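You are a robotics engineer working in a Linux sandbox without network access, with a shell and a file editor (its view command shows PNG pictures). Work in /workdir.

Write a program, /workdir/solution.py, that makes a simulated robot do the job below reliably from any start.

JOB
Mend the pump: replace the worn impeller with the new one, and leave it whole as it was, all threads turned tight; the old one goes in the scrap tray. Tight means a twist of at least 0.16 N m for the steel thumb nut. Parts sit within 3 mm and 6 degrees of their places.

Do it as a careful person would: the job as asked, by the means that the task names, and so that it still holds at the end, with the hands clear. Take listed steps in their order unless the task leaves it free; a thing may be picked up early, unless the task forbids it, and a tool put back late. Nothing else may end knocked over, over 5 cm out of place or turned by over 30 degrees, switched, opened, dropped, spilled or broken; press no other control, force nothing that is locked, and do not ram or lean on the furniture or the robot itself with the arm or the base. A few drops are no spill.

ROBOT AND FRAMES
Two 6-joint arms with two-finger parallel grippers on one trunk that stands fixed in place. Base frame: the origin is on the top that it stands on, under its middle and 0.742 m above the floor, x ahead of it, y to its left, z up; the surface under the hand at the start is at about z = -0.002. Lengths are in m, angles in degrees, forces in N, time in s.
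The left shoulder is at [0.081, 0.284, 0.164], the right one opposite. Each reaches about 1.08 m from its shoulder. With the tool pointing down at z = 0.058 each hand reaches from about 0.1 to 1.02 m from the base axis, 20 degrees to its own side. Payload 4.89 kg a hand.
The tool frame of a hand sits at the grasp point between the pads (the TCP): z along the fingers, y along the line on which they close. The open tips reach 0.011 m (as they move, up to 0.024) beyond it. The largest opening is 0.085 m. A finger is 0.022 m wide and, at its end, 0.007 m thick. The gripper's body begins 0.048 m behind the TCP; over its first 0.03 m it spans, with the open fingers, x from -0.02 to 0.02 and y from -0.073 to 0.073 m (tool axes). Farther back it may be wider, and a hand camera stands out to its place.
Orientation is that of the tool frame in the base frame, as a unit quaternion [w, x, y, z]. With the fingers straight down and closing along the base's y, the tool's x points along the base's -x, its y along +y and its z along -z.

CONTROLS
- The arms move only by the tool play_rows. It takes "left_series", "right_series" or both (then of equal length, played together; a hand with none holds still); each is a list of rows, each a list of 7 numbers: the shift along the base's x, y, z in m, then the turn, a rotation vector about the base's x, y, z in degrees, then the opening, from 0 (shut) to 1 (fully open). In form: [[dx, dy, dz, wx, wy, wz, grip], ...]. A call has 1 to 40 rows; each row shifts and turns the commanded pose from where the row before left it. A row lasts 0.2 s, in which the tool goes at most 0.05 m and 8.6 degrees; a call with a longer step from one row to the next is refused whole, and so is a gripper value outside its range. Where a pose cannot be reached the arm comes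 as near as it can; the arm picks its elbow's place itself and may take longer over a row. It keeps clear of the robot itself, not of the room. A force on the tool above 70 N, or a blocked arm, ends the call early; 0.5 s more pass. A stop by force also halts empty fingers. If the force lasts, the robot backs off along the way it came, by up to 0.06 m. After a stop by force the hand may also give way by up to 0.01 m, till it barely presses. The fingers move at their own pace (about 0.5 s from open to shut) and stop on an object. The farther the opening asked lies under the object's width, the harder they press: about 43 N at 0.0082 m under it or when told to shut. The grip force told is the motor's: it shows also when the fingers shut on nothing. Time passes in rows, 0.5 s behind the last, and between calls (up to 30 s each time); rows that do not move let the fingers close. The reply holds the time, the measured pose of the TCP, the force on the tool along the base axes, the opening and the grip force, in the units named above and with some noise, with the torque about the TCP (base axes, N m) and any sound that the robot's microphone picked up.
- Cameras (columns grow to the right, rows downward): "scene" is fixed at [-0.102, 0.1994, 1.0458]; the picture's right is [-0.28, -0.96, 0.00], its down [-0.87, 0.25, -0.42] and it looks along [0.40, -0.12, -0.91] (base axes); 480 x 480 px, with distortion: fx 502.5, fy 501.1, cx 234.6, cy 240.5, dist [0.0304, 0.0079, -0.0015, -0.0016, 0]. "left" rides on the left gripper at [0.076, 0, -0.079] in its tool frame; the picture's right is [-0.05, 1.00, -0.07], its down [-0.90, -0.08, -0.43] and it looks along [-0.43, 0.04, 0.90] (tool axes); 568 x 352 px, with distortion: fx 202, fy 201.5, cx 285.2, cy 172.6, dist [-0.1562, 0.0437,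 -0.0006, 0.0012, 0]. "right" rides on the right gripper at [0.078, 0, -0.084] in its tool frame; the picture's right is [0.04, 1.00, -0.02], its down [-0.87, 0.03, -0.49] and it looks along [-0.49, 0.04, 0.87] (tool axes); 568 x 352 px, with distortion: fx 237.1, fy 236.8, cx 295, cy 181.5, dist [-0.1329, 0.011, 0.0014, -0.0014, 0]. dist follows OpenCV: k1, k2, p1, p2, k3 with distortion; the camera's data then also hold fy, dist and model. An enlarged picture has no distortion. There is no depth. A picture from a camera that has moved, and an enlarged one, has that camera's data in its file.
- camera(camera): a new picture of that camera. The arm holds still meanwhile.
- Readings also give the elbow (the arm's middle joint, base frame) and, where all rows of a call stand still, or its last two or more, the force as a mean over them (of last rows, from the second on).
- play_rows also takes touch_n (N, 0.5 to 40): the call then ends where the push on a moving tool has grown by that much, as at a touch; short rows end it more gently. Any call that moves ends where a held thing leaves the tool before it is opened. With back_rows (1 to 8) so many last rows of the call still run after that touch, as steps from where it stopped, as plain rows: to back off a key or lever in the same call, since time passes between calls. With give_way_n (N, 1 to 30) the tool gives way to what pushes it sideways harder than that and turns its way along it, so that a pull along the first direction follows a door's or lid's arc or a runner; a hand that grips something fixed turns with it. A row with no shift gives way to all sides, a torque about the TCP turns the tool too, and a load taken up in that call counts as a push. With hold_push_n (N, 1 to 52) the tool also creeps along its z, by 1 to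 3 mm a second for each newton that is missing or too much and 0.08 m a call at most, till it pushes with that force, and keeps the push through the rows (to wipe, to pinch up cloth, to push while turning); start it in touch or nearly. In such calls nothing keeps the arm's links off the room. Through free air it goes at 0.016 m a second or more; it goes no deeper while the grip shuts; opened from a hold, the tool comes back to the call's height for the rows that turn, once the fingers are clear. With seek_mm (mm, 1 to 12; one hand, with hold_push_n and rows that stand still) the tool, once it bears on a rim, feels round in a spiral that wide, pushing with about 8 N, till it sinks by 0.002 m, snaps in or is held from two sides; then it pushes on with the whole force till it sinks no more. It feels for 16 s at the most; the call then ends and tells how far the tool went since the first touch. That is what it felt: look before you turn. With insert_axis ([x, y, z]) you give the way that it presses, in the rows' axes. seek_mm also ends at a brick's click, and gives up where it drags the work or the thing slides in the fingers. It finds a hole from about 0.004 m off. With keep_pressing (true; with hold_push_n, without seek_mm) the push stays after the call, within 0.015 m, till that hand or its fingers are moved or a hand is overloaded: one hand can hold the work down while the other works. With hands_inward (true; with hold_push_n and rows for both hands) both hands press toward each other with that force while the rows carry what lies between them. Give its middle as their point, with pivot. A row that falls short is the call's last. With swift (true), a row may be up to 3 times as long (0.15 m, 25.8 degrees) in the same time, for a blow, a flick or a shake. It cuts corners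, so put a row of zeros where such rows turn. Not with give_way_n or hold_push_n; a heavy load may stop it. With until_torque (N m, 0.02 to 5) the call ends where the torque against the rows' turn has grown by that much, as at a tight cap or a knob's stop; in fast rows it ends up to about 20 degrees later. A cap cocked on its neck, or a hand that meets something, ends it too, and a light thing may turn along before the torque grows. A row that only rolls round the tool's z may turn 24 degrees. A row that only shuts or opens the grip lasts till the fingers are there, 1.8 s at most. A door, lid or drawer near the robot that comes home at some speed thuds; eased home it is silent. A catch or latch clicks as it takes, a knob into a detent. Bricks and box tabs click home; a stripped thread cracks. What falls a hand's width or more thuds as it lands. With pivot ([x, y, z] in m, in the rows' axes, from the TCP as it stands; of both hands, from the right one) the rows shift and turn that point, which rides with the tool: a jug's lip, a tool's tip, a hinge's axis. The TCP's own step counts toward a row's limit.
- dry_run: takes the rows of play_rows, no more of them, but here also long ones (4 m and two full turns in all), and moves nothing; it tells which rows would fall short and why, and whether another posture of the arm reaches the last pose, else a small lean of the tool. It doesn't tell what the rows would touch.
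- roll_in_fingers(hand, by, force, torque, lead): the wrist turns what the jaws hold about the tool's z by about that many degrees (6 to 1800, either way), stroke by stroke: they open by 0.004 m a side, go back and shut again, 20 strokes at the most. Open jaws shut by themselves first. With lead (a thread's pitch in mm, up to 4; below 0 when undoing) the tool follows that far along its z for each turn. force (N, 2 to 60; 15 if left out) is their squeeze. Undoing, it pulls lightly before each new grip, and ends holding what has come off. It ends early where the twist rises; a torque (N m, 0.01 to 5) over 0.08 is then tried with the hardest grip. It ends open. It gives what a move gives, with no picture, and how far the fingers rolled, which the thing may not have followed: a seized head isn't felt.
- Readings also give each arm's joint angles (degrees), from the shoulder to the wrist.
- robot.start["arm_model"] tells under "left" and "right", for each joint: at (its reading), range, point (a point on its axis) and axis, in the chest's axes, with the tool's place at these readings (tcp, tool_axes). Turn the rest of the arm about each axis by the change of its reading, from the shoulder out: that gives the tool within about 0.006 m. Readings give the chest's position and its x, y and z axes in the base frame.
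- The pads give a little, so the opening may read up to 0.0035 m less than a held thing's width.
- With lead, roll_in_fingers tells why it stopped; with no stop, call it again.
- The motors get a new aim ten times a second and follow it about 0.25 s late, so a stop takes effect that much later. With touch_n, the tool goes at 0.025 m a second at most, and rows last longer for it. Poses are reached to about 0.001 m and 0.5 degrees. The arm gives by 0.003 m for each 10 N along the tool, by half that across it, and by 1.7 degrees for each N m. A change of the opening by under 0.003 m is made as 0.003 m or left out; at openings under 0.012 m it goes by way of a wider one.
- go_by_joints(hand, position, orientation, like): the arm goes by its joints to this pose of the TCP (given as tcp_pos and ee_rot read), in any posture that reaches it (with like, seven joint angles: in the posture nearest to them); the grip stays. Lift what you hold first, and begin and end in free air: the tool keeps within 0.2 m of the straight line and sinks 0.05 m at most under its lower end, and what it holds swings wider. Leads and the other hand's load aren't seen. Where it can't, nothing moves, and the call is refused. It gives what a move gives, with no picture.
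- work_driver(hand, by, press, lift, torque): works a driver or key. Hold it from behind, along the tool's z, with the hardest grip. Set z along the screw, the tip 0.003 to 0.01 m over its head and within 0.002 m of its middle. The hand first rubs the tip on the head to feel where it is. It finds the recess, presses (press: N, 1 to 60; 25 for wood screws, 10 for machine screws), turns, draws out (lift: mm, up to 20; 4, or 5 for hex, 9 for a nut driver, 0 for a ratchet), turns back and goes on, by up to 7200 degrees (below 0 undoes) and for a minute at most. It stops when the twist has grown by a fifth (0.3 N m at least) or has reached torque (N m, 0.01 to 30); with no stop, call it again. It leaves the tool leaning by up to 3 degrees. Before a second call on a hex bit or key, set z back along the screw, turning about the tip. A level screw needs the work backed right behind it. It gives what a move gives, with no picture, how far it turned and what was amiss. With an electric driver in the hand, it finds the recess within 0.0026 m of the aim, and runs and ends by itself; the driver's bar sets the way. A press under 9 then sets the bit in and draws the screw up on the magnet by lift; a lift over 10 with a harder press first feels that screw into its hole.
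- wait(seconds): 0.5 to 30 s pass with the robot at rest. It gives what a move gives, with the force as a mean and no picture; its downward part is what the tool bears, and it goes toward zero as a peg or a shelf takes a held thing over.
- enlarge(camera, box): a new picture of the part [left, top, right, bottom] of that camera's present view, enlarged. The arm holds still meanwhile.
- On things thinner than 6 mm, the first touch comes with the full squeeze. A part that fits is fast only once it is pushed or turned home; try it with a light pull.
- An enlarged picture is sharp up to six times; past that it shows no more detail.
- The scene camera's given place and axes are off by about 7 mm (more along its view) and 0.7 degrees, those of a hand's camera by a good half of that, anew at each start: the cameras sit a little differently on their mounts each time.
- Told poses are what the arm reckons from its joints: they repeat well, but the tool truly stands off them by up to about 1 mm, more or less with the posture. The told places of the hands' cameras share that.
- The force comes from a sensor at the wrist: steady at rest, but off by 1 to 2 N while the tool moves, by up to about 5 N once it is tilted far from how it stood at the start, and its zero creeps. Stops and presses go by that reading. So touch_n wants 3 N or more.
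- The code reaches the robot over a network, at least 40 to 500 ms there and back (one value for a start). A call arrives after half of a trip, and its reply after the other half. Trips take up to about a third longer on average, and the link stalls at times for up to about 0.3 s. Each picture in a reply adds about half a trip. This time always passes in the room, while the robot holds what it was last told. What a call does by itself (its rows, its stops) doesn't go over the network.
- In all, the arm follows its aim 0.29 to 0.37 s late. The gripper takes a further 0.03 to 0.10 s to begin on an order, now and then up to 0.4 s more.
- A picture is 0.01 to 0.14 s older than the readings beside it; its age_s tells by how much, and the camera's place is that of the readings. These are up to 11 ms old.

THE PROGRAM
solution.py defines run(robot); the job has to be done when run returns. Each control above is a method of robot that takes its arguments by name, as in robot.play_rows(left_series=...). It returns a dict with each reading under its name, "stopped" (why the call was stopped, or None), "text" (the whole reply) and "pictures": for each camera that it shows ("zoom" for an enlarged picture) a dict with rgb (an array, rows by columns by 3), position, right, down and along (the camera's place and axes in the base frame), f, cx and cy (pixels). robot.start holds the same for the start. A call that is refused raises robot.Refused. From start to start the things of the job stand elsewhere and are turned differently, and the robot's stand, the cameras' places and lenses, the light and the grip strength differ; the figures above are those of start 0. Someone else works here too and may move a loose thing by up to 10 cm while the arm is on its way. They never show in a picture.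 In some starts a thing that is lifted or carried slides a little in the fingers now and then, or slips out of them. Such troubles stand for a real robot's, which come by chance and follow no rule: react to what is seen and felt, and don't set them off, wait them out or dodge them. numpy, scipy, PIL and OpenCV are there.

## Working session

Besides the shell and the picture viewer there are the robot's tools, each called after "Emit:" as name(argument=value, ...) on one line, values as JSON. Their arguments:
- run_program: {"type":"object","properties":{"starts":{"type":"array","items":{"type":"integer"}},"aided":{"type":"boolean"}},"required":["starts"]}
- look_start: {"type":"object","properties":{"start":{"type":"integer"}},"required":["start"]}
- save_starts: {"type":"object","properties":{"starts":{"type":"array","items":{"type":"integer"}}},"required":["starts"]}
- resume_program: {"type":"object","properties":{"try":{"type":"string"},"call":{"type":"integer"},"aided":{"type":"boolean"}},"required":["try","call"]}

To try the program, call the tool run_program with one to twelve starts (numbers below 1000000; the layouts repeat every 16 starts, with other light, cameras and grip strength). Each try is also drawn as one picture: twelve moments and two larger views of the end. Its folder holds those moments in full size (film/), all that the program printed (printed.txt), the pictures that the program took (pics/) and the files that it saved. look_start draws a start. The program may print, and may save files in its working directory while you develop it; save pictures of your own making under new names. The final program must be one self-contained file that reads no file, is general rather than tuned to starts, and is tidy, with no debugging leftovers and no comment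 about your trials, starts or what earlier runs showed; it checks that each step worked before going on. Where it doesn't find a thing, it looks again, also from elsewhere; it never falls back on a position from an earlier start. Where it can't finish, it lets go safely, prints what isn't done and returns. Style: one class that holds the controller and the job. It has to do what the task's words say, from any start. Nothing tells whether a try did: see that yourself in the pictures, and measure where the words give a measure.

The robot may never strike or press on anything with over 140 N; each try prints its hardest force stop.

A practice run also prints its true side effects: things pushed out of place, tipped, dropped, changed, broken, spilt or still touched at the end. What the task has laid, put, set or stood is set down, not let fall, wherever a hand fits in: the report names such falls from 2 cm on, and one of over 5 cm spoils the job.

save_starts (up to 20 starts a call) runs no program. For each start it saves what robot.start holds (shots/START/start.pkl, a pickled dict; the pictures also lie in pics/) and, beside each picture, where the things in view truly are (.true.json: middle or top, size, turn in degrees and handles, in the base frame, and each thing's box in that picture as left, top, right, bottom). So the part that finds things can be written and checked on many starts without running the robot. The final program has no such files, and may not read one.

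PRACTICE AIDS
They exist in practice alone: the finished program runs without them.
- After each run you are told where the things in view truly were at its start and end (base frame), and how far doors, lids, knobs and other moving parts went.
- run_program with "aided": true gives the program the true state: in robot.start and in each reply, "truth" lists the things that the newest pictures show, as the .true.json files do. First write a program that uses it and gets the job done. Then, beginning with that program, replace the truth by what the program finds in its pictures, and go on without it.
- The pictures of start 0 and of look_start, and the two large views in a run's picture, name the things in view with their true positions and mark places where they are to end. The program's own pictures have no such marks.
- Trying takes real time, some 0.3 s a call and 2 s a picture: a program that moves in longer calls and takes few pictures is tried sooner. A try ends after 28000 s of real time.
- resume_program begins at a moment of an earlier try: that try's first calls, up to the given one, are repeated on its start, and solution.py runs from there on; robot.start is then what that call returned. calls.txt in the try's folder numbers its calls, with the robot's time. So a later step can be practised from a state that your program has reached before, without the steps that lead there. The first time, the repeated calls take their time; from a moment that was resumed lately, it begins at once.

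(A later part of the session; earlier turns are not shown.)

```bash
cd /workdir; sed -n 900,1250p my/sol.py
```

```text
        face.picture = picture
        good = face.score > (0.4 if face.fit > 0.4 else 0.7) and abs(face.size - 1) < 0.06
        if good and part.kind == "impeller":
            good = find_vanes(picture, face.centre, self.scale)[0] > 0.2
        return face if good else None

    def sight(self, part, reach=0.012):
        """Measures from two sides where an upright part stands; tells whether it is there."""
        faces, misses, guess = [], 0, part.top
        for _ in self.vantages(part.top, part):
            face = self.face_of(part, guess, 0.006 if faces else reach)
            if face:
                faces.append(face)
                guess = face.centre
            misses += not face
            if len(faces) == 2 or misses == 3:
                break
        if len(faces) < 2:
            return False
        part.rays = [face.ray for face in faces]
        top = meeting_point(part.rays)
        if abs(top[2] - part.top[2]) > 0.006:
            return False
        part.top = top
        finder = {"impeller": find_vanes, "housing": find_ears}.get(part.kind)
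        if finder:
            part.yaw = max(finder(face.picture, top, self.scale) for face in faces)[1]
        return True

    def strays(self, part):
        """Spots of things on the bench that are not accounted for, the likeliest for the part first."""
        clear = self.empty_at(self.bench + 0.4 * part.height) | (apart(CELLS, self.axis) < 0.066 * self.scale)
        if self.tray:
            clear |= outside_tray(CELLS, *self.tray) < 0.004
        for other in self.parts:
            if other is not part and other.place == "bench":
                clear |= apart(CELLS, other.top) < other.radius + 0.004
        distance = apart(level_grid(np.zeros(3), part.radius + 0.02, CELL), [0, 0])
        inner, outer = distance < (2 * part.span + part.radius) / 3, np.abs(distance - part.radius - 0.01) < 0.005
        score = correlate(clear, outer / outer.sum() - inner / inner.sum())
        score *= 1 + 2 * correlate(self.once_bare & ~self.bare, inner / inner.sum())
        for hand, side in SIDE.items():
            score[((CELLS - self.base[hand][:2]) * [1, -side] < 0.1).all(-1)] = 0
            score[side * CELLS[..., 1] > self.bench_end[hand]] = 0
        score[(CELLS[..., 0] > FARTHEST_AHEAD - 0.06) | (apart(CELLS, [0, 0]) < TRUNK_FOOT)] = 0
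        for _ in range(5):
            at = np.unravel_index(score.argmax(), score.shape)
            if score[at] < 0.4:
                return
            score[apart(CELLS, CELLS[at]) < part.span + 0.015] = 0
            yield np.r_[CELLS[at], self.bench]

    def hiding_places(self, part, last_seen):
        """Groups of spots at which a missing part may lie, each spot with how far round it and over it to look."""
        if part.place == "lost":
            self.survey()
        yield [(spot, 0.016, 0.008) for spot in self.strays(part)]
        if part.place == "lost":
            if apart(last_seen, self.axis) > 0.07 * self.scale:
                yield [(at_height(last_seen, self.bench), 0.022, 0.008)]
            flange = at_height(self.axis, self.height(FLANGE_TOP))
            spots = [flange, *(flange + 0.045 * self.scale * bearing(self.pump_yaw + np.arange(30, 360, 60)))]
            yield [(spot, 0.024, 0.046) for spot in sorted(spots, key=lambda spot: apart(spot, last_seen))]
            if self.tray:
                corners = self.tray[0] + 0.037 * bearing(self.tray[1] + np.arange(45, 360, 90))
                yield [(at_height(corner, self.bench + TRAY_FLOOR), 0.028, 0.008) for corner in corners]
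        self.survey(0.04)
        yield [(spot, 0.016, 0.008) for spot in self.strays(part)]

    def vacant(self, part, places):
        """Which of the places are not those of another part that could be mistaken for this one."""
        return np.all([apart(places, other.top) > other.radius for other in self.parts
                       if other.place in ("pump", "bench", "tray") and other.radius < 1.6 * part.radius], 0)

    def examine(self, part, spot, reach, rise):
        """Looks from three sides for a part that lies anyhow near a spot; gives its score, middle and axis."""
        if spot[2] == self.bench and part.kind in ("housing", "impeller"):
            part.top = spot + UP * part.height
            if self.sight(part, reach) and self.vacant(part, part.top):
                return SimpleNamespace(score=1.0, middle=part.top - UP * part.height / 2, axis=UP)
        low, high = sorted([part.span, part.height / 2])
        step = min(part.span / 7, 0.0024)
        places = np.vstack([level_grid(spot + UP * z, reach, step).reshape(-1, 3)
                            for z in np.arange(0.8 * low, np.hypot(low, high) + rise, step)])
        places = places[self.vacant(part, places)]
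        pictures = [self.look(spot + UP * (low + rise / 2), 1.5 * reach + 1.6 * part.span)
                    for _ in islice(self.vantages(spot + UP * 2 * low, part), 3)]
        return find_lying(pictures, part, places) if len(pictures) > 1 and len(places) else None

    def search(self, part):
        """The middle and the axis of a missing part; places at which the fingers have failed count for less."""
        last_seen, best = part.top, (0.0,)
        for spots in self.hiding_places(part, last_seen):
            for spot in spots:
                found = self.examine(part, *spot)
                if found and found.score > part.likeness:
                    failures = sum(apart(found.middle, place) < 0.006 for place in self.fumbled)
                    merit = found.score / part.likeness * 0.7 ** failures
                    best = max(best, (merit, found.middle, found.axis), key=lambda find: find[0])
                if best[0] > 1.4:
                    break
            if best[0]:
                return best[1:]
        part.top, part.place = last_seen, "lost"
        self.hand_over(f"the {part.name} cannot be found")

    def on_seat(self, part):
        """Whether a part stands upright on its seat or is stuck over it; measures how high."""
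        home, last_seen = self.home(part), part.top
        for rise in (0.002, 0.011, 0.02):
            part.top = home + UP * rise
            if self.sight(part) and apart(part.top, home) < 0.004:
                part.place = "pump"
                return True
        part.top = last_seen
        return False

    def find(self, part):
        """Finds a loose part, and stands it on the bench if it has fallen over or onto something."""
        if part.place == "bench":
            if self.sight(part):
                return
            part.place = "lost"
        if part.place == "lost" and apart(part.top, self.home(part)) < 0.06 and self.on_seat(part):
            return
        for _ in range(6):
            middle, axis = self.search(part)
            part.top = middle + axis * part.height / 2
            in_tray = self.tray and outside_tray(middle, *self.tray) < -0.008 and middle[2] < self.bench + TRAY_RIM
            if in_tray and part.worn:
                part.place = "tray"
                return
            if axis[2] > 0.96 and part.top[2] < self.bench + part.height + 0.005 and not in_tray and self.sight(part):
                part.place = "bench"
                return
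            part.place = "lost"
            self.stand_up(part, middle, axis)
        raise LookupError(f"the {part.name} does not stay upright")

    # ------------------------------------------------------------ measuring the pump

    def find_pump(self):
        """Rough places of the tops of the pump's three nuts, and a picture of it from above."""
        distance = apart(level_grid(np.zeros(3), 0.11, CELL), [0, 0])
        inner, outer = distance < 0.06, (distance > 0.085) & (distance < 0.105)
        for nudge in (0.0, 0.04):
            self.survey(nudge)
            score = correlate(~self.empty_at(0.065), inner / inner.sum() - outer / outer.sum())
            score[CELLS[..., 0] < 0.09] = -1
            if self.tray:
                score[outside_tray(CELLS, *self.tray) < 0.02] = -1
            for _ in range(3):
                peak = CELLS[np.unravel_index(score.argmax(), score.shape)]
                near = apart(CELLS, peak) < 0.06
                guess = np.r_[CELLS[near & (score > score.max() - 0.03)].mean(0), STUD_TOP]
                score[near] = -1
                pose = self.eye_pose(at_height(guess + 0.03 * bearing(self.outward(90)), 0.46), self.outward(90), 15)
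                if self.view_from(pose):
                    picture = self.snap(guess, 0.09)
                    quality, nuts = find_nuts(picture, guess)
                    if quality > 0.35:
                        return nuts, picture
        raise RuntimeError("the pump cannot be found")

    def calibrate(self, nuts):
        """Views the nuts from all round, which tells both their places and how the camera is mounted."""
        sightings, miss = [], np.inf
        self.jaws[self.hand] = 0.06
        # the TCP's shift ahead and toward its own side, its height, the camera's turn and the nod
        for ahead, aside, z, turn, nod in ((0, -0.04, 0.33, 90, 15), (0, 0, 0.31, 200, 0), (0, 0.05, 0.2, 195, 0),
                                           (0.05, 0, 0.2, 120, 0), (0, 0.04, 0.2, 90, -10),
                                           (0.03, -0.02, 0.21, 70, 25), (0.03, 0.04, 0.2, 30, 0)):
            middle = nuts.mean(0)
            pose = pose_at([middle[0] + ahead, middle[1] + SIDE[self.hand] * aside, z], self.outward(turn), nod)
            if not self.view_from(pose):
                continue
            scale = apart(nuts, middle).mean() / STUD_CIRCLE
            reach = 0.016 if len(sightings) < 9 else 0.006
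            for index, nut in enumerate(nuts):
                raw = self.snap(nut, 0.012 + reach)
                picture = remounted(raw, self.mount_error[self.hand])
                face = find_face(picture, nut, SHAPES["nut"]["rings"], scale, reach, 0.08)
                if face.score > 0.4 and face.fit > 0.45:
                    sightings.append((index, raw, (face.centre - picture["position"]) @ camera_axes(picture)))
            if sightings:
                self.mount_error[self.hand], nuts, miss = fit_mount(sightings, nuts)
        if len(sightings) >= 12 and miss < 0.0003:
            self.measured[self.hand] = nuts

    def measure_pump(self):
        """Measures the pump with both hands, as each reckons places a little differently; gives its housing."""
        nuts, overhead = self.find_pump()
        finder = self.hand
        for _ in SIDE:
            self.change_hand()
            self.calibrate(nuts)
        if not self.measured:
            raise LookupError("the pump cannot be measured well enough")
        if self.hand not in self.measured:
            self.change_hand()
        self.studs = self.measured[self.hand]
        self.axis = self.studs.mean(0)
        self.scale = apart(self.studs, self.axis).mean() / STUD_CIRCLE
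        self.bench = self.studs[:, 2].min() - STUD_TOP * self.scale
        self.map_bench()
        housing = self.add_part("housing", "housing")
        if self.sight(housing):
            self.bench = housing.top[2] - housing.seat
        ears = np.array([angle_of(stud - self.axis) for stud in self.studs])
        self.pump_yaw = housing.yaw = ear_opposite_outlet(remounted(overhead, self.mount_error[finder]), housing.top,
                                                          self.scale, ears[0] + wrap(ears - ears[0], 120).mean())
        return housing

    def add_part(self, name, kind, place="pump", stud=None, worn=False):
        shape = SHAPES[kind]
        sizes = {key: np.array(shape[key]) * self.scale for key in shape if key not in ("flats", "rings")}
        part = SimpleNamespace(name=name, kind=kind, place=place, stud=stud, worn=worn, flats=shape["flats"],
                               rings=shape["rings"], yaw=self.pump_yaw, span=sizes["body"][:, 0].max(), **sizes)
        part.top = self.home(part)
        self.parts.append(part)
        return part

    def home(self, part):
        """Where the middle of a part's top is when it is fitted."""
        return at_height(self.axis if part.stud is None else self.studs[part.stud], self.bench + part.seat)

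    # ------------------------------------------------------------ taking and setting down

    def yaws(self, first, period, near=None):
        """The yaws of a series that the wrist can take, the nearest to a given or else a handy one first."""
        near = self.outward(70) if near is None else near
        yaws = near + wrap(first - near, period) + period * np.arange(-14, 15)
        return sorted(yaws[np.abs(yaws - self.outward(85)) <= 140], key=lambda yaw: abs(yaw - near))

    def grip_pose(self, part, top, yaw, nod=0.0):
        pose = pose_at(top + UP * (0.011 * abs(np.sin(np.radians(nod))) - part.depth), yaw, nod)
        return shifted(pose, -tip_reach(part.width) * axes_of(pose)[:, 2])

    def descend(self, pose, part, short):
        """Comes down to just short of a pose, feeling for anything in the way."""
        headroom = part.depth + 0.01 + (part.radius if part.place == "lost" else 0)
        above = at_height(pose, max(pose[2] + headroom, self.bench + 0.07))
        self.travel(above)
        if self.lower(pose[2] + short, 5, step=0.004):
            self.move(above)
            self.survey()
            raise LookupError(f"something is in the way of the {part.name}")

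    def reach_round(self, part, pose):
        """Brings the open fingers down on both sides of a part."""
        self.jaws[self.hand] = part.width + 2 * FINGER_GAP
        self.descend(pose, part, 0.001)
        self.settle(pose)

    def close_on(self, part, least):
        self.grip(0)
        if not least - 0.002 < self.opening() < part.width + 0.003:
            self.grip(part.width + 2 * FINGER_GAP)
            raise LookupError(f"the fingers did not close on the {part.name}")

    def now_holding(self, part):
        """Notes how a part that has just been gripped sits in the fingers."""
        pose, face = self.pose(), self.face_of(part, part.top, 0.005) if part.kind != "cap" else None
        self.held, part.place, part.pinch = part, "hand", self.opening()
        part.size = face.size if face else None
        part.offset = axes_of(pose).T @ ((face.centre if face else part.top) - pose[:3]) * [1, bool(face), 1]
        part.twist = part.yaw - pose[3]
        part.nod = 5 * round(pose[4:] @ bearing(pose[3] - 90)[:2] / 5)

    def holding_pose(self, top, yaw):
        """The pose that brings the held part, upright, with its top to a place."""
        pose = pose_at(top, yaw, self.held.nod)
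        return shifted(pose, -axes_of(pose) @ self.held.offset)

    def held_top(self):
        pose = self.pose()
        return pose[:3] + axes_of(pose) @ self.held.offset

    def still_square(self, part):
        """Allows for the held part's sliding down in the fingers; tells whether it did nothing worse."""
        if not part.size:
            return True
        self.play(still=1)
        pose, top = self.pose(), self.held_top()
        face = self.face_of(part, top, 0.008)
        if not face:
            return False
        eye = face.ray[0]
        farther = apart(top, eye) / apart(face.centre, eye)
        slid = eye + farther * (face.centre - eye)
        part.offset = axes_of(pose).T @ (slid - pose[:3])
        return apart(slid, top) < 0.0007 and abs(face.size * farther - part.size) < 0.012

    def let_go(self, place):
        part = self.held
        part.top, part.yaw, part.place = self.held_top(), self.pose()[3] + part.twist, place
        self.held = None
        self.grip(part.width + 2 * FINGER_GAP)
        self.move(shifted(self.pose(), UP * (part.depth + 0.03)), step=0.012)

    def grips(self, part, near):
        """Poses at which this hand can take a standing part: upright, square and in view first, then any that fits."""
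        heights = self.obstacles(0.006, part)
        for skew in (0, part.flats / 2):
            top = at_height(part.top, max(part.top[2], self.bench + part.height) + 0.001 * bool(skew))
            for nod in NODS:
                yaws = self.yaws(part.yaw + 90 + skew, part.flats, near)
                poses = sorted((self.grip_pose(part, top, yaw, nod) for yaw in yaws),
                               key=lambda pose: not self.free_view(heights, pose, top))
                yield from self.workable(poses, part, part.width + 2 * FINGER_GAP, (0.012, 0.006, 0.003))

    def cannot_get_at(self, part):
        """Breaks the step off, so that a loose part beside this one is moved away or the other hand tries."""
        self.in_way = next((other for other in self.parts if other is not part and other.place == "bench"
                            and apart(other.top, part.top) < other.radius + part.span + 0.02), None)
        if self.in_way:
            raise LookupError(f"the {self.in_way.name} is in the way of the {part.name}")
        self.hand_over(f"the {part.name} is out of reach")

    def pick_up(self, part, near=None):
        """Takes a part that has just been found on the bench; tells whether it is held squarely."""
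        pose = next(self.grips(part, near), None)
        if pose is None:
            self.cannot_get_at(part)
        self.reach_round(part, pose)
        in_sight = self.free_view(self.obstacles(0.006, part), pose, part.top)
        if in_sight:
            face = self.face_of(part, part.top, 0.004)
            if not face or apart(face.centre, part.top) > 0.002:
                raise LookupError(f"the {part.name} has been moved")
            part.top = meeting_point(part.rays + [face.ray])
        self.close_on(part, 0.84 * part.width)
        self.now_holding(part)
        self.move(shifted(self.aim[self.hand], UP * 0.02), step=0.008)
        return in_sight and not part.nod and part.pinch > part.width - 0.003

    def turning_grips(self, part, middle, axis):
        """Poses for taking a fallen part, each with the nod that then sets it most upright; the best first."""
        tilt, heights, grips = np.degrees(np.arccos(axis[2])), self.obstacles(0, part), []
        waist = middle + axis * (part.height / 2 - 0.0065)
        for yaw in self.yaws(angle_of(axis), 18):
            skew = abs(bearing(yaw + 90) @ axis)
            if 0.35 < skew < 0.96 or skew > 0.35 and part.height > part.width:
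                continue
            for nod in (*NODS, MOST_NOD - 10, MOST_NOD):
                end = np.clip(nod + np.copysign(tilt, bearing(yaw) @ axis), min(NODS), MOST_NOD) if skew <= 0.35 else nod
                pose = pose_at(waist, yaw, nod)
                pose = shifted(pose, axes_of(pose) @ [0.01 * np.sin(np.radians(nod)) * abs(axis[2]), 0,
                                                      0.0045 - tip_reach(part.width)])
                lift = max(0.0025 - self.clearance(heights, pose, part.width), 0)
                if lift < 0.002 + 0.005 * abs(axis[2]):
```

```bash
cd /workdir; sed -n 1250,1600p my/sol.py
```

```text
                if lift < 0.002 + 0.005 * abs(axis[2]):
                    cost = max(tilt - abs(end - nod), 10) + 0.1 * abs(nod) + 0.05 * abs(end) + 30 * skew
                    grips.append((cost, shifted(pose, UP * lift), end))
        return [grip[1:] for grip in sorted(grips, key=lambda grip: grip[0])]

    def stand_up(self, part, middle, axis):
        """Takes a fallen part as it lies, and sets it down on the bare bench turned toward upright."""
        grips = self.turning_grips(part, middle, axis)
        pose = next(self.workable([grip[0] for grip in grips], part, part.width + 2 * FINGER_GAP, (0.003, 0)), None)
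        if pose is None:
            self.cannot_get_at(part)
        self.fumbled.append(middle)
        self.reach_round(part, pose)
        self.close_on(part, 0.8 * min(part.width, part.height))
        self.fumbled.clear()
        self.held, part.place, part.pinch, part.twist = part, "hand", self.opening(), 0.0
        part.offset = held_middle = axes_of(pose).T @ (middle - pose[:3])
        self.draw_up(part, "lost", touch_n=20)
        for part.nod in next(grip[1] for grip in grips if grip[0] is pose) * np.array([1, 0.8, 0.5, 0]):
            up = axes_of(pose_at(pose[:3], pose[3], part.nod))[2]
            upright = np.clip(up @ axes_of(pose).T @ axis, -1, 1)
            bottom = part.height / 2 * abs(upright) + part.span * np.sqrt(1 - upright ** 2)
            fingertips = ((held_middle - hand_points(round(part.pinch, 3))) @ up).max() + 0.002
            part.offset = held_middle + up * (part.height - max(bottom, fingertips))
            if self.parking(part) is not None:
                break
        self.put_aside(shared=True)
        part.place = "lost"

    def draw_up(self, part, place, **options):
        """Lifts the held part slowly, and leaves it in its place if it sticks there."""
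        if self.play(shifted(self.aim[self.hand], UP * 0.04), step=0.002, **options):
            self.relax()
            self.let_go(place)
            raise LookupError(f"the {part.name} does not come loose")

    def parking(self, part, shared=False):
        """A pose at which this hand can stand a part on the bare bench, or None."""
        free = self.bare & (self.obstacles(0, part) < self.bench + 0.001) & (apart(CELLS, self.axis) > 0.085 * self.scale)
        room = ndimage.distance_transform_edt(free) * CELL - part.radius
        handy = (room > 0.012) & (CELLS[..., 0] > 0.1) & (np.abs(CELLS[..., 1]) < 0.42)
        for hand in SIDE if shared else [self.hand]:
            handy &= apart(CELLS, self.base[hand]) > 0.25
            handy &= (SIDE[hand] * CELLS[..., 1] > -0.1) | (CELLS[..., 0] > 0.22)
        cost = np.where(handy, apart(CELLS, self.home(part)) + 8 * np.maximum(0.033 - room, 0), np.inf)[::5, ::5].ravel()
        spots = cells_at(self.bench + part.height + 0.003)[::5, ::5].reshape(-1, 3)
        spots = spots[np.argsort(cost)[:min(np.isfinite(cost).sum(), 150)]]
        yaws = sorted(self.yaws(self.outward(60), 30)[:8], key=lambda yaw: abs(yaw - self.aim[self.hand][3]))
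        poses = [self.holding_pose(spot, yaw) if self.held else self.grip_pose(part, spot, yaw)
                 for spot in spots for yaw in yaws]
        return next(self.workable(poses, part, part.width + 2 * FINGER_GAP, (0.018, 0.009)), None)

    def set_down(self, pose, place):
        """Lowers the held part till it stands, and lets go of it."""
        part = self.held
        self.descend(pose, part, 0.012)
        if not self.lower(pose[2] - 0.014, 4):
            raise RuntimeError(f"there is nothing under the {part.name} to stand it on")
        self.let_go(place)
        part.top = at_height(part.top, self.bench + part.height + (TRAY_FLOOR if place == "tray" else 0))

    def put_aside(self, shared=False):
        pose = self.parking(self.held, shared)
        if pose is None and shared:
            pose = self.parking(self.held)
        if pose is None:
            raise RuntimeError(f"there is no room to set the {self.held.name} down")
        self.set_down(pose, "bench")

    def tray_pose(self, part):
        """A pose at which this hand can stand a part in the tray, leaning it if it must."""
        if not self.tray:
            self.survey(0.04)
        if not self.tray:
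            self.hand_over("the scrap tray cannot be found")
        middle = at_height(self.tray[0], self.bench + TRAY_FLOOR + part.height)
        poses = []
        for lean in (0, 12, -12, 24):
            for share in (0, 0.5, -0.5, 1, -1):
                for yaw in self.yaws(self.tray[1], 90):
                    spare = TRAY_HALF[round((yaw - self.tray[1]) / 90) % 2] - part.radius - 0.009
                    top = middle + share * spare * bearing(yaw) + UP * 0.012 * abs(np.radians(lean))
                    poses.append(self.grip_pose(part, top, yaw, lean + (part.nod if self.held else 0)))
        pose = next(self.workable(poses, part, part.width + 2 * FINGER_GAP, (0.003, 0)), None)
        if pose is None:
            self.hand_over("the scrap tray is out of reach")
        return pose

    # ------------------------------------------------------------ taking the pump apart

    def sweep(self):
        """The yaws between which the wrist rolls a nut, with the camera turned away from the trunk."""
        return sorted([self.outward(48), self.outward(205)])

    def check_turning_room(self, nut):
        low, high = (self.grip_pose(nut, self.home(nut), yaw) for yaw in self.sweep())
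        if not self.reaches(low, high):
            self.hand_over(f"the {nut.name}'s stud is out of reach")

    def roll(self, nut, way, force, torque):
        reply = self.call("roll_in_fingers", hand=self.hand, by=way * 1800, force=force, torque=torque,
                          lead=way * THREAD_PITCH_MM)
        self.aim[self.hand], self.jaws[self.hand] = self.pose(), self.opening()
        if self.opening() < 0.8 * nut.width:
            nut.place = "lost"
            self.grip(nut.width + 2 * FINGER_GAP)
            raise LookupError(f"the {nut.name} is not between the fingers")
        return reply["stopped"] or ""

    def unscrew(self, nut):
        self.check_turning_room(nut)
        pose = self.grip_pose(nut, at_height(self.home(nut), nut.top[2]), self.sweep()[0])
        self.reach_round(nut, pose)
        for _ in range(7):
            if "come off" in self.roll(nut, -1, 30, 0.8):
                self.jaws[self.hand] = 0
                nut.top = at_height(pose[:3], nut.top[2]) + self.pose()[:3] - pose[:3]
                self.now_holding(nut)
                self.play(shifted(self.aim[self.hand], UP * 0.02), step=0.003)
                return
            self.settle(at_height(pose, min(self.pose()[2], pose[2] + THREAD_LENGTH)))
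        raise LookupError(f"the {nut.name} does not come off")

    def pull_off(self, part):
        """Grips a part of the pump, with the fingers between the studs, and draws it straight up."""
        part.top = at_height(self.home(part), part.top[2])
        self.reach_round(part, self.first_in_reach(
            [self.grip_pose(part, part.top, yaw) for yaw in self.yaws(self.pump_yaw, 60)], part))
        self.close_on(part, 0.84 * part.width)
        self.now_holding(part)
        self.draw_up(part, "pump")

    def remove(self, part):
        """Takes a part off the pump and stands it on the bench."""
        if part.place == "lost":
            self.find(part)
        if part.place == "pump":
            if self.parking(part) is None:
                self.hand_over(f"there is no room to set the {part.name} down")
            (self.unscrew if part.kind == "nut" else self.pull_off)(part)
        if part.place == "hand":
            self.put_aside()

    def scrap(self, part):
        """Takes the worn impeller off the pump and stands it in the tray."""
        if part.place in ("lost", "bench"):
            self.find(part)
        if part.place == "tray":
            return
        if part.place == "pump":
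            self.tray_pose(part)
            self.pull_off(part)
        elif part.place == "bench":
            self.pick_up(part)
        self.set_down(self.tray_pose(part), "tray")
        picture = self.look(part.top, 0.06)
        around = part.top - UP * part.height + (part.radius + 0.004) * bearing(self.pose()[3] + np.arange(-60, 60.0))
        if np.median(sample(redness(picture), picture, around[None])) < 0.4:
            part.place = "lost"
            raise LookupError(f"the {part.name} is not in the tray")

    # ------------------------------------------------------------ building it up

    def fetch(self, part, near=None):
        """Takes a part squarely in the hand; tells whether it is held, and not on the pump already."""
        if part.place in ("lost", "bench"):
            self.find(part)
        if part.place == "bench" and not self.pick_up(part, near):
            self.put_aside(shared=True)
            raise LookupError(f"the {part.name} cannot be gripped squarely")
        return part.place == "hand"

    def slip_over(self, part, tip, yaws, push):
        """Guides the held part over its shaft or studs, which it meets with its top at tip, and pushes it down."""
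        home = self.home(part)
        yaw = self.first_in_reach([self.holding_pose(home, yaw) for yaw in yaws], part)[3]
        self.travel(self.holding_pose(at_height(home, tip + 0.014), yaw))
        if not self.still_square(part):
            self.put_aside()
            raise LookupError(f"the {part.name} has slid in the fingers")
        if part.kind == "housing":
            yaw -= self.ear_error(part)
        entry, seated = (self.holding_pose(top, yaw) for top in (at_height(home, tip), home))
        self.settle(shifted(entry, UP * 0.004), 0.0003, step=0.003)
        self.lower(seated[2] - 0.004, 5, step=0.0008)
        self.feed(seated[2] - 0.002, push)
        if self.pose()[2] > entry[2] - 0.003:
            self.play(still=10, hold_push_n=push, seek_mm=3)
            self.relax()
            self.feed(seated[2] - 0.002, push)
        if self.pose()[2] > entry[2] - 0.003:
            self.play(shifted(entry, UP * 0.012), step=0.002)
            self.put_aside()
            raise LookupError(f"the {part.name} does not go on")

    def press_home(self, part, opening):
        """Presses on a part's top with the fingertips, and feels how high it then sits."""
        home = self.home(part)
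        pose = self.first_in_reach([pose_at(home + UP * (tip_reach(opening) + 0.03), yaw)
                                    for yaw in self.yaws(self.pump_yaw, 60)], part)
        self.travel(pose)
        self.grip(opening)
        self.settle(pose)
        if self.lower(pose[2] - 0.036, 5, step=0.002):
            self.feed(pose[2] - 0.036, PRESS_N)
            self.move(at_height(pose, self.pose()[2] + 0.005), step=0.005)
            self.lower(pose[2] - 0.036, 5)
        part.top = at_height(home, self.pose()[2] - tip_reach(opening))
        self.move(pose, step=0.01)
        self.check_seat(part, part.top[2] > home[2] - 0.003)

    def check_seat(self, part, present):
        """Makes sure that a part was found on its seat; if it sits too high, it is taken off again."""
        if not present:
            part.place = "lost"
            raise LookupError(f"the {part.name} is not on the pump")
        if part.top[2] > self.home(part)[2] + SEAT_SLACK and not (part.kind == "cap" and self.snapped):
            self.remove(part)
            raise LookupError(f"the {part.name} does not go home")

    def fit_impeller(self, part):
        if self.fetch(part):
            self.slip_over(part, self.height(SHAFT_TOP) + part.height, self.yaws(self.pump_yaw, 60), 38)
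            self.let_go("pump")
        self.press_home(part, 0.0095)

    def fit_cap(self, part, impeller):
        if self.fetch(part):
            self.snapped = False
            self.slip_over(part, self.height(SHAFT_TOP) + part.height, self.yaws(self.pump_yaw, 60), 12)
            self.let_go("pump")
        self.press_home(part, 0.002)
        if not self.snapped and part.top[2] - part.seat > impeller.top[2] - impeller.seat + 0.0005:
            raise LookupError(f"the {part.name} does not snap on")

    def fit_housing(self, part):
        if self.fetch(part):
            self.slip_over(part, self.height(STUD_TOP + EAR_DEPTH + EAR_THICKNESS),
                           self.yaws(self.pump_yaw - part.twist, 360), 15)
            self.let_go("pump")
        self.check_seat(part, self.on_seat(part))

    def ear_error(self, part):
        """How much farther the held housing is turned than was thought, by its hole nearest the camera."""
        top, ear = self.held_top(), self.pose()[3] + wrap(part.twist, 120)
        guess = top + self.scale * (STUD_CIRCLE * bearing(ear) - UP * EAR_DEPTH)
        hole = find_face(self.look(guess, 0.012), guess, EAR_HOLE, self.scale, 0.005, 0.15)
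        return wrap(angle_of(hole.centre - top) - ear) if hole.score > 0.4 else 0.0

    def fit_nut(self, nut):
        self.check_turning_room(nut)
        if self.fetch(nut, self.sweep()[1]):
            self.slip_over(nut, self.height(STUD_TOP) + nut.height, self.sweep()[1:], 6)
            nut.top, nut.place, self.held = self.held_top(), "pump", None
        else:
            self.reach_round(nut, self.grip_pose(nut, at_height(self.home(nut), nut.top[2]), self.sweep()[1]))
        self.tighten(nut)
        self.check_seat(nut, self.on_seat(nut))

    def tighten(self, nut):
        pose = self.grip_pose(nut, self.home(nut), self.sweep()[1])
        for _ in range(6):
            if "torque asked" in self.roll(nut, 1, 20, TIGHT_NM):
                self.move(shifted(self.pose(), UP * 0.03), step=0.012)
                return
            self.settle(at_height(pose, max(self.pose()[2], pose[2])))
        raise LookupError(f"the {nut.name} does not tighten")

    # ------------------------------------------------------------ the job

    def make_way(self):
        """Empties the hand, and stands a loose part that has been in the way elsewhere."""
        part, self.in_way = self.in_way, None
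        if part:
            self.find(part)
            self.pick_up(part)
        if self.held:
            self.put_aside()

    def attempt(self, step, *arguments):
        """Does a step, with the right hand if it can, and begins it anew after a mishap."""
        if self.hand != "right" and ("right" in self.measured or not self.measured):
            self.change_hand()
        for tries_left in reversed(range(8)):
            try:
                self.make_way()
                return step(*arguments)
            except LookupError as trouble:
                if not tries_left:
                    raise RuntimeError(trouble) from trouble

    def steps(self):
        """The steps of the job in their order, each with what it achieves."""
        housing = self.attempt(self.measure_pump)
        nuts = [self.add_part(f"{name} thumb nut", "nut", stud=stud)
                for stud, name in enumerate(("first", "second", "third"))]
        cap = self.add_part("shaft cap", "cap")
        worn = self.add_part("worn impeller", "impeller", worn=True)
        new = self.add_part("new impeller", "impeller", "unseen")
        return [("finding", self.find, new),
                *(("taking off", self.remove, part) for part in (*nuts, housing, cap)),
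                ("scrapping", self.scrap, worn), ("fitting", self.fit_impeller, new),
                ("fitting", self.fit_cap, cap, new), ("fitting", self.fit_housing, housing),
                *(("tightening", self.fit_nut, nut) for nut in nuts)]

    def withdraw(self):
        """Sets down what the hand still holds, and takes it clear of the work."""
        with suppress(LookupError, RuntimeError, self.robot.Refused):
            if self.held:
                self.put_aside()
        if self.held:
            part, self.held = self.held, None
            self.lower(self.bench, 5, step=0.004)
            self.grip(part.width + 2 * FINGER_GAP)
        with suppress(LookupError, RuntimeError, self.robot.Refused):
            self.stand_back()

    def mend(self):
        steps = []
        try:
            steps = self.steps()
            while steps:
                self.attempt(*steps[0][1:])
                steps.pop(0)
            print("The pump is mended.")
        except (LookupError, RuntimeError, self.robot.Refused) as trouble:
            undone = ", ".join(f"{doing} the {part.name}" for doing, _, part, *_ in steps) or "the whole repair"
            print(f"Stopped, as {trouble}. Not done: {undone}.")
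        self.withdraw()


def run(robot):
    PumpRepair(robot).mend()
```

```bash
cd /workdir; cat mk.sh; cat lg; cat hl; cat my/harness.py 2>/dev/null | head -120; ls my; ls runs | tail -15
```

```text
#!/bin/sh
cd /workdir && cat my/sol.py my/harness.py $@ > solution.py && python3 -c "import solution"
#!/bin/sh
# lg run from to [width]
awk -v a=$2 -v b=$3 '$1+0>=a && $1+0<=b' /workdir/runs/$1/log.txt | sed -e 's/   */ /g' -e 's/\[ /[/g' -e 's/steel thumb nut/nut/' -e 's/thumb nut/nut/' | cut -c1-${4:-170}
#!/bin/sh
# hl run from to [width] : high-level log
./lg $1 $2 $3 400 | grep -v "^ *[0-9]* [0-9.]* \. \(play\|dry\|roll\)[^']*\(\['stops so far[^']*'\]\)\?$\| \. dry\|< find_face\|< find_vanes\|< find_ears\|< find_tray\|> sight\|< examine\|map_bench\|stand_back\|> parking\|< parking\|> fetch\|< fetch\|> feed\|!! \(find\|fetch\|fit_\|remove\|search\|hand_over\)\|> hand_over\|< search\|> search\|< find <\|> find <\|< put_aside\|> put_aside\|< set_down\|< draw_up\|> draw_up" | sed -e 's/ rel .*//' -e 's/> examine <[^>]*>,/> ex/' -e 's/^ *\([0-9]*\) [0-9.]* /\1 /' -e 's/\([0-9]\.[0-9][0-9][0-9]\)[0-9]/\1/g' | awk '/> ex /{printf "%s ", $0; next} {print}' | sed -e 's/[0-9]* < find_lying/=>/' | cut -c1-${4:-170}


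# ======================= development harness =======================
import pickle as _pk, traceback as _tb, time as _time, sys as _sys, functools as _ft, inspect as _insp
np.set_printoptions(precision=4, suppress=True, linewidth=200)
_LOG = []; _PICS = []; _STATE = dict(n=0, t=0, T={}, depth=0)
def _log(*a): _LOG.append('%4d %6.1f ' % (_STATE['n'], _STATE['t']) + ' ' * _STATE['depth'] + ' '.join(str(x) for x in a))
def _brief(x):
    if isinstance(x, SimpleNamespace):
        if hasattr(x, 'name'): return f'<{x.name} {x.place} {x.top} y{x.yaw:.1f}>'
        if hasattr(x, 'middle'): return f'({x.score:.3f}, {x.middle}, {x.axis.round(2)})'
        if hasattr(x, 'score'): return f'<face s{x.score:.2f} f{x.fit:.2f} z{x.size:.4f} {x.centre}>'
    if isinstance(x, dict): return '<pic>'
    if isinstance(x, (tuple, list)): return '(' + ', '.join(_brief(y) for y in x[:6]) + ')'
    if isinstance(x, np.ndarray): return str(x).replace('\n', '') if x.size < 20 else '<arr>'
    if isinstance(x, (float, np.floating)): return '%.4f' % x
    return str(x)[:120]
class _Spy:
    def __init__(s, r): s._r = r; s.start = r.start; s.Refused = r.Refused; s.job = None
    def __getattr__(s, name):
        f = getattr(s._r, name)
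        def g(**k):
            r = f(**k); _STATE['n'] += 1; _STATE['t'] = r.get('time_s', _STATE['t']); h = s.job.hand
            ex = [l.split('; the commanded')[0].replace(' (%s hand)' % h, '').replace('the force on the tool changed by as much as was asked', 'touch') for l in r['text'].split('\n') if l and not l.startswith(('left_', 'right_', 'left joints', 'right joints', 'chest', 'time_s'))]
            if 'heard' in r['text']: _log('HEARD', repr(r.get('heard')))
            if name in ('enlarge', 'camera'):
                p = dict(list(r['pictures'].values())[0]); p['rgb'] = cv2.imencode('.png', p['rgb'])[1]
                _PICS.append(dict(n=_STATE['n'], pic=p, err=s.job.mount_error[h].copy(), pose=s.job.pose(), hand=h, truth=r.get('truth'), tag=[fr.function for fr in _insp.stack(0)[1:12] if fr.function not in ('w', 'snap', 'look')], scale=s.job.scale))
                d = {}
                for o in r.get('truth') or []:
                    if 'centre' in o and o['name'] != 'leaflet': d.setdefault(o['name'], []).append((tuple(o['centre']), o['yaw'], o['tilt']))
                for n, v in d.items():
                    old = _STATE['T'].setdefault(n, [])
                    for o in v:
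                        if o not in old[-6:]: old.append(o); _log('  TRUE', n, *o, 'rel', ((np.array(o[0]) - s.job.pose()[:3]) * 1e3).round(1))
            elif name == 'dry_run':
                if 'short' in r['text']: _log('  . dry', r['text'][:130])
            else:
                el = r[h + '_elbow']; pp = s.job.__class__.pose(SimpleNamespace(readings=r, hand=h)); de = arm_joints(pp, s.job.base[h], SIDE[h])[-1] - el
                if abs(de[1]) > 0.015 or abs(el[1]) > s.job.bench_end[h] + 0.085: _log('ELBOW', el, de, s.job.bench_end)
                o = {a: b for a, b in k.items() if not a.endswith('_series') and a != 'hand'}
                _log('  .', name[:4], len(k.get(h + '_series', [])), o or '', s.job.__class__.pose(SimpleNamespace(readings=r, hand=h))[:4], 'F', r[h + '_force'], 'Tz', r[h + '_wrist_torque'][2], 'o', r[h + '_opening'], 'g', r[h + '_grasp_force'], ex or '')
            return r
        return g
def _wrap(f, name, enter):
    @_ft.wraps(f)
    def w(*a, **k):
        args = ', '.join(_brief(x) for x in a if not isinstance(x, PumpRepair))
        if enter: _log('>', name, args); _STATE['depth'] += 1
        try: r = f(*a, **k)
        except Exception as e:
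            _STATE['depth'] -= enter; _log('!!', name, repr(e)); raise
        _STATE['depth'] -= enter
        parts = [_brief(x) for x in a if isinstance(x, SimpleNamespace) and hasattr(x, 'name')]
        if r is not None or parts: _log('<', name, _brief(r) if r is not None else '', *parts[:1] if enter else '')
        return r
    return w
_QUIET = set('__init__ call pose opening force outward rows path play check_hold move settle grip lower reaches height obstacles clearance route travel snap look eye_pose pictures empty_at sweep grip_yaws grip_pose holding_pose held_top add_part now_holding roll face_of home yaws descend in_tray check_turning_room reach_round relax close_on let_go attempt first_in_reach free_view turning_grips steps overreach vacant can_follow routes raised view_from'.split()) | set(globals().get('_MORE_QUIET', []))
for _n, _f in list(vars(PumpRepair).items()):
    if _insp.isfunction(_f) and _n not in _QUIET and not _insp.isgeneratorfunction(_f): setattr(PumpRepair, _n, _wrap(_f, _n, 1))
for _n in [n for n in list(globals()) if n.startswith('find_') or n in ('fit_mount', 'fit_held')]: globals()[_n] = _wrap(globals()[_n], _n, 0)
_att = PumpRepair.attempt
def _attempt(job, step, *a):
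    _SAVED[_STATE['n']] = _pk.dumps({k: v for k, v in vars(job).items() if k not in ('robot', 'views', 'readings')})
    def logged(*a):
        try: return step(*a)
        except LookupError as e: print(str(e).replace('the ', '')); raise
    return _att(job, logged, *a)
PumpRepair.attempt = _attempt; _SAVED = {}
def _restore(job, run, n):
    d = _pk.load(open(f'/workdir/runs/{run}/d.pkl', 'rb')); vars(job).update(_pk.loads(d['saved'][n])); _STATE['n'] = n
def print(*a): _log('PRINT', *a)
def run(robot):
    spy = _Spy(robot); t0 = _time.process_time(); w0 = _time.time()
    if 'arm_model' not in spy.start or not all(h in spy.start.get('pictures', {}) for h in SIDE):
        s0 = _pk.load(open('/workdir/shots/0/start.pkl', 'rb')); spy.start = dict(s0, **{k: v for k, v in robot.start.items() if k != 'pictures'})
    job = spy.job = PumpRepair(spy)
    try: globals().get('_experiment', PumpRepair.mend)(job)
    except Exception: _log(_tb.format_exc()); _sys.stdout.write(_tb.format_exc().strip().split('\n')[-1][:150] + '\n')
    _log('cpu', _time.process_time() - t0, 'wall', _time.time() - w0)
    _sys.stdout.write('\n'.join(' '.join(l.replace('PRINT ', '').replace('retry the', '').split())[:130] for l in _LOG if 'PRINT' in l and 'slipped out' not in l)[-600:])
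    open('log.txt', 'w').write('\n'.join(_LOG) + '\n')
    _pk.dump(dict(log=_PICS, saved=_SAVED), open('d.pkl', 'wb'))
base.py
bench.pkl
bench.py
c1.py
cases_024.pkl
dev.py
drops.py
e.py
e21.py
e22.py
e23.py
e24.py
e25.py
e26.py
e27.py
e28.py
e29.py
e30.py
e31.py
e32.py
ed.py
exs.py
harness.py
m.png
m2.png
mont.py
obs.pkl
offline.py
pm.py
scenes0.png
scenes1.png
sol.py
sol_v1.py
sol_v2.py
sol_v3.py
sol_v4.py
sol_v5.py
sol_v6.py
surveys.pkl
t1.py
t2.py
t20.py
t21.py
t22.py
t23.py
t24.py
t25.py
t26.py
t3.py
t30.py
t31.py
t32.py
t33.py
t34.py
t4.py
t40.py
t41.py
t42.py
t43.py
t44.py
t5.py
t6.py
t7.py
t8.py
tab.py
v.py
v1.py
x_a.py
x_b.py
x_drop.py
x_hand.py
x_probe.py
x_rest.py
x_scan.py
x_slip.py
032_start5
032_start7
032_start8
033_start100
033_start101
033_start102
033_start103
033_start104
033_start105
033_start106
033_start107
033_start108
033_start109
033_start110
033_start111
```

```bash
cd /workdir; ./hl 033_start100 280 470 200 | head -90
```

```text
289 < tray_pose [0.015 -0.208 0.028 265. -11.954 1.045] <worn impeller hand [0.172 -0.079 0.093] y-3.6>
289 > set_down [0.015 -0.208 0.028 265. -11.954 1.045], tray
291 . play 7 {'touch_n': 5} [0.015 -0.208 0.040 264.702] F [0.3, 0.1, -0.1] Tz 0.0 o 0.048 g 40.6 
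292 . play 26 {'touch_n': 4} [0.015 -0.208 0.028 264.702] F [0.4, 0.4, 0.3] Tz -0.03 o 0.048 g 40.6 ['stopped in row 14: touch']
295 < scrap <worn impeller tray [0.015 -0.21 0.016] y24.9>
295 > make_way 
295 > fit_impeller <new impeller bench [0.218 -0.209 0.013] y39.0>
302 < sight True <new impeller bench [0.218 -0.209 0.011] y39.5>
302 > pick_up <new impeller bench [0.218 -0.209 0.011] y39.5>, None
306 . play 11 {'touch_n': 5} [0.217 -0.209 0.020 249.477] F [0.1, 0.0, 0.0] Tz -0.01 o 0.058 g 0.1 
312 < pick_up True <new impeller hand [0.218 -0.209 0.012] y39.5>
312 > slip_over <new impeller hand [0.218 -0.209 0.012] y39.5>, 0.120, (236.383, 296.383, 176.383, 356.383), 38
314 > still_square <new impeller hand [0.218 -0.209 0.012] y39.5>
316 < still_square False <new impeller hand [0.218 -0.209 0.012] y39.5>
317 > set_down [0.284 -0.300 0.023 210. 0. 0. ], bench
319 . play 8 {'touch_n': 5} [0.284 -0.300 0.036 210.158] F [0.5, -0.1, -0.4] Tz -0.01 o 0.048 g 40.5 
320 . play 26 {'touch_n': 4} [0.284 -0.300 0.020 210.158] F [0.0, -0.2, -0.1] Tz -0.02 o 0.048 g 40.6 
322 !! slip_over LookupError('the new impeller has slid in the fingers')
322 PRINT new impeller has slid in fingers
322 > make_way 
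322 > fit_impeller <new impeller bench [0.285 -0.300 0.012] y0.2>
329 < sight True <new impeller bench [0.285 -0.300 0.012] y0.0>
329 > pick_up <new impeller bench [0.285 -0.300 0.012] y0.0>, None
333 . play 11 {'touch_n': 5} [0.285 -0.301 0.021 209.907] F [0.2, -0.4, 0.0] Tz -0.01 o 0.058 g 0.1 
339 < pick_up True <new impeller hand [0.285 -0.300 0.012] y0.0>
339 > slip_over <new impeller hand [0.285 -0.300 0.012] y0.0>, 0.120, (236.383, 296.383, 176.383, 356.383), 38
341 . play 16 [0.187 -0.094 0.136 235.335] F [0.3, -0.5, -0.4] Tz -0.01 o 0.026 g 0.0 ['stops so far: 1, the hardest at 72 N', 'stopped in row 16: the force on the tool passed its limit at 72 N (the r
341 !! slip_over LookupError('the new impeller slipped out of the fingers')
341 PRINT new impeller slipped out of fingers
341 > make_way 
341 > fit_impeller <new impeller lost [0.187 -0.094 0.136] y0.0>
341 > on_seat <new impeller lost [0.187 -0.094 0.136] y0.0>
352 < sight False <new impeller lost [0.172 -0.079 0.095] y0.0>
363 < sight False <new impeller lost [0.172 -0.079 0.104] y0.0>
374 < sight False <new impeller lost [0.172 -0.079 0.113] y0.0>
374 < on_seat False <new impeller lost [0.187 -0.094 0.136] y0.0>
374 > survey 
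399 > ex [0.27 -0.099 -0.005], 0.016, 0.008 406 < sight True <new impeller lost [0.270 -0.100 0.012] y35.0>
412 < sight True <new impeller lost [0.270 -0.100 0.012] y35.0>
412 > pick_up <new impeller bench [0.270 -0.100 0.012] y35.0>, None
412 > cannot_get_at <new impeller bench [0.270 -0.100 0.012] y35.0>
412 > change_hand 
414 !! cannot_get_at LookupError('the new impeller is out of reach')
414 !! pick_up LookupError('the new impeller is out of reach')
414 PRINT new impeller is out of reach
414 > make_way 
414 > fit_impeller <new impeller bench [0.270 -0.100 0.012] y35.0>
421 < sight True <new impeller bench [0.271 -0.1 0.012] y35.0>
421 > pick_up <new impeller bench [0.271 -0.1 0.012] y35.0>, None
421 > cannot_get_at <new impeller bench [0.271 -0.1 0.012] y35.0>
421 > change_hand 
423 !! cannot_get_at LookupError('the new impeller is out of reach')
423 !! pick_up LookupError('the new impeller is out of reach')
423 PRINT new impeller is out of reach
423 > make_way 
423 > fit_impeller <new impeller bench [0.271 -0.1 0.012] y35.0>
430 < sight True <new impeller bench [0.270 -0.1 0.011] y35.0>
430 > pick_up <new impeller bench [0.270 -0.1 0.011] y35.0>, None
430 > cannot_get_at <new impeller bench [0.270 -0.1 0.011] y35.0>
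430 > change_hand 
432 !! cannot_get_at LookupError('the new impeller is out of reach')
432 !! pick_up LookupError('the new impeller is out of reach')
432 PRINT new impeller is out of reach
432 > make_way 
432 > fit_impeller <new impeller bench [0.270 -0.1 0.011] y35.0>
439 < sight True <new impeller bench [0.271 -0.099 0.011] y33.5>
439 > pick_up <new impeller bench [0.271 -0.099 0.011] y33.5>, None
439 > cannot_get_at <new impeller bench [0.271 -0.099 0.011] y33.5>
439 > change_hand 
441 !! cannot_get_at LookupError('the new impeller is out of reach')
441 !! pick_up LookupError('the new impeller is out of reach')
441 PRINT new impeller is out of reach
441 > make_way 
441 > fit_impeller <new impeller bench [0.271 -0.099 0.011] y33.5>
448 < sight True <new impeller bench [0.270 -0.1 0.012] y35.0>
448 > pick_up <new impeller bench [0.270 -0.1 0.012] y35.0>, None
448 > cannot_get_at <new impeller bench [0.270 -0.1 0.012] y35.0>
448 > change_hand 
450 !! cannot_get_at LookupError('the new impeller is out of reach')
450 !! pick_up LookupError('the new impeller is out of reach')
450 PRINT new impeller is out of reach
450 > make_way 
450 > fit_impeller <new impeller bench [0.270 -0.1 0.012] y35.0>
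457 < sight True <new impeller bench [0.271 -0.099 0.011] y34.5>
457 > pick_up <new impeller bench [0.271 -0.099 0.011] y34.5>, None
457 > cannot_get_at <new impeller bench [0.271 -0.099 0.011] y34.5>
457 > change_hand 
459 !! cannot_get_at LookupError('the new impeller is out of reach')
459 !! pick_up LookupError('the new impeller is out of reach')
459 PRINT new impeller is out of reach
```

```bash
cd /workdir; ./lg 033_start100 306 342 260
```

```text
 306 879.2 . play 11 {'touch_n': 5} [0.2178 -0.2093 0.0208 249.4773] F [0.1, 0.0, 0.0] Tz -0.01 o 0.0581 g 0.1 
 307 880.1 . play 1 [0.2182 -0.2096 0.0196 249.4773] F [-0.2, -0.2, -0.2] Tz -0.01 o 0.0581 g 0.0 
 308 881.5 . play 3 [0.2182 -0.2096 0.0197 249.4773] F [-0.1, -0.3, -0.2] Tz -0.01 o 0.0581 g 0.1 
 309 881.5 < find_face <face s0.69 f0.82 z1.0265 [0.2184 -0.2087 0.0115]>
 309 881.5 < find_vanes (0.4758, 36.0000)
 310 883.5 . play 2 [0.2181 -0.2097 0.0197 249.4773] F [0.0, -0.5, -0.2] Tz 0.0 o 0.0484 g 40.2 
 311 883.5 < find_face <face s0.69 f0.79 z1.0192 [0.2176 -0.209 0.0121]>
 311 883.5 < find_vanes (0.4714, 36.0000)
 312 885.1 . play 3 [0.2178 -0.2096 0.0402 249.4773] F [0.5, -0.2, -1.2] Tz -0.02 o 0.0484 g 40.1 
 312 885.1 < pick_up True <new impeller hand [0.2183 -0.2092 0.0121] y39.5>
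 312 885.1 < fetch True <new impeller hand [0.2183 -0.2092 0.0121] y39.5>
 312 885.1 > slip_over <new impeller hand [0.2183 -0.2092 0.0121] y39.5>, 0.1202, (236.3839, 296.3839, 176.3839, 356.3839), 38
 314 888.8 . play 14 [0.1725 -0.0801 0.1415 236.5627] F [0.5, -0.5, -0.3] Tz -0.01 o 0.0484 g 40.2 
 314 888.8 > still_square <new impeller hand [0.2183 -0.2092 0.0121] y39.5>
 315 889.8 . play 1 [0.1725 -0.0802 0.1416 236.617 ] F [0.5, -0.5, -0.5] Tz -0.01 o 0.0484 g 40.4 
 316 889.8 < find_face <face s0.70 f0.80 z1.0105 [0.1724 -0.0805 0.134 ]>
 316 889.8 < find_vanes (0.4269, 23.5000)
 316 889.8 < still_square False <new impeller hand [0.2183 -0.2092 0.0121] y39.5>
 316 889.8 > put_aside 
 316 889.8 > parking <new impeller hand [0.2183 -0.2092 0.0121] y39.5>, False
 317 889.8 < parking [0.2845 -0.3003 0.0236 210. 0. 0. ] <new impeller hand [0.2183 -0.2092 0.0121] y39.5>
 317 889.8 > set_down [0.2845 -0.3003 0.0236 210. 0. 0. ], bench
 318 894.3 . play 16 [0.2844 -0.3007 0.065 210.1583] F [0.2, 0.5, -0.3] Tz -0.02 o 0.0484 g 40.9 
 319 896.7 . play 8 {'touch_n': 5} [0.2848 -0.3006 0.0364 210.1583] F [0.5, -0.1, -0.4] Tz -0.01 o 0.0484 g 40.5 
 320 902.6 . play 26 {'touch_n': 4} [0.2849 -0.3005 0.0202 210.1583] F [0.0, -0.2, -0.1] Tz -0.02 o 0.0484 g 40.6 
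 321 903.9 . play 2 [0.2851 -0.3003 0.0193 210.1583] F [0.1, -0.3, -0.1] Tz -0.01 o 0.0581 g 0.1 
 322 905.5 . play 4 [0.2846 -0.3004 0.0622 210.1583] F [-0.1, -0.3, -1.0] Tz -0.02 o 0.0581 g 0.1 
 322 905.5 !! slip_over LookupError('the new impeller has slid in the fingers')
 322 905.5 !! fit_impeller LookupError('the new impeller has slid in the fingers')
 322 905.5 PRINT new impeller has slid in fingers
 322 905.5 > make_way 
 322 905.5 > fit_impeller <new impeller bench [0.2854 -0.3002 0.0121] y0.2>
 322 905.5 > fetch <new impeller bench [0.2854 -0.3002 0.0121] y0.2>
 322 905.5 > find <new impeller bench [0.2854 -0.3002 0.0121] y0.2>
 322 905.5 > sight <new impeller bench [0.2854 -0.3002 0.0121] y0.2>
 325 911.6 . play 24 [0.2834 -0.3039 0.1985 329.731 ] F [0.5, -0.1, -0.2] Tz -0.02 o 0.0581 g 0.1 
 326 911.6 < find_face <face s0.74 f0.88 z1.0201 [0.285 -0.3006 0.0121]>
 326 911.6 < find_vanes (0.6351, 59.5000)
 328 916.3 . play 17 [0.2817 -0.299 0.1985 240.1006] F [0.7, 0.2, -0.3] Tz -0.01 o 0.0581 g 0.0 
 329 916.3 < find_face <face s0.78 f0.89 z1.0177 [0.2853 -0.3005 0.0121]>
 329 916.3 < find_vanes (0.6685, 0.0000)
 329 916.3 < find_vanes (0.6283, 59.5000)
 329 916.3 < find_vanes (0.6827, 0.0000)
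 329 916.3 < sight True <new impeller bench [0.2852 -0.3007 0.0128] y0.0>
 329 916.3 < find <new impeller bench [0.2852 -0.3007 0.0128] y0.0>
 329 916.3 > pick_up <new impeller bench [0.2852 -0.3007 0.0128] y0.0>, None
 332 919.3 . play 8 [0.2843 -0.3009 0.0641 209.7964] F [0.3, -0.2, 0.1] Tz -0.01 o 0.0581 g 0.1 
 333 922.2 . play 11 {'touch_n': 5} [0.285 -0.3011 0.0213 209.9071] F [0.2, -0.4, 0.0] Tz -0.01 o 0.0581 g 0.1 
 334 923.2 . play 1 [0.2847 -0.3008 0.0204 209.9071] F [0.4, -0.4, 0.1] Tz -0.01 o 0.0581 g 0.0 
 335 924.5 . play 3 [0.2847 -0.3008 0.0204 209.9071] F [0.4, -0.4, 0.0] Tz -0.01 o 0.0581 g 0.0 
 336 924.5 < find_face <face s0.80 f0.90 z1.0110 [0.2847 -0.3007 0.0128]>
 336 924.5 < find_vanes (0.5040, 4.0000)
 337 926.8 . play 2 [0.2848 -0.3008 0.0205 209.9071] F [0.3, -0.3, 0.0] Tz -0.02 o 0.0484 g 40.8 
 338 926.8 < find_face <face s0.76 f0.80 z1.0170 [0.2851 -0.3004 0.0123]>
 338 926.8 < find_vanes (0.4731, 56.5000)
 339 928.4 . play 3 [0.2846 -0.3008 0.0406 209.9071] F [0.2, -0.2, -1.1] Tz -0.03 o 0.0484 g 40.7 
 339 928.4 < pick_up True <new impeller hand [0.2851 -0.3005 0.0123] y0.0>
 339 928.4 < fetch True <new impeller hand [0.2851 -0.3005 0.0123] y0.0>
 339 928.4 > slip_over <new impeller hand [0.2851 -0.3005 0.0123] y0.0>, 0.1202, (236.3839, 296.3839, 176.3839, 356.3839), 38
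 341 932.6 . play 16 [0.187 -0.0941 0.1367 235.3355] F [0.3, -0.5, -0.4] Tz -0.01 o 0.0269 g 0.0 ['stops so far: 1, the hardest at 72 N', 'stopped in row 16: the force on the tool passed its limit at 72 N (the readings are from after the stop)']
 341 932.6 !! slip_over LookupError('the new impeller slipped out of the fingers')
 341 932.6 !! fit_impeller LookupError('the new impeller slipped out of the fingers')
 341 932.6 PRINT new impeller slipped out of fingers
 341 932.6 > make_way 
 341 932.6 > fit_impeller <new impeller lost [0.187 -0.0941 0.1367] y0.0>
 341 932.6 > fetch <new impeller lost [0.187 -0.0941 0.1367] y0.0>
 341 932.6 > find <new impeller lost [0.187 -0.0941 0.1367] y0.0>
 341 932.6 > on_seat <new impeller lost [0.187 -0.0941 0.1367] y0.0>
 341 932.6 > sight <new impeller lost [0.1726 -0.0798 0.0954] y0.0>
```

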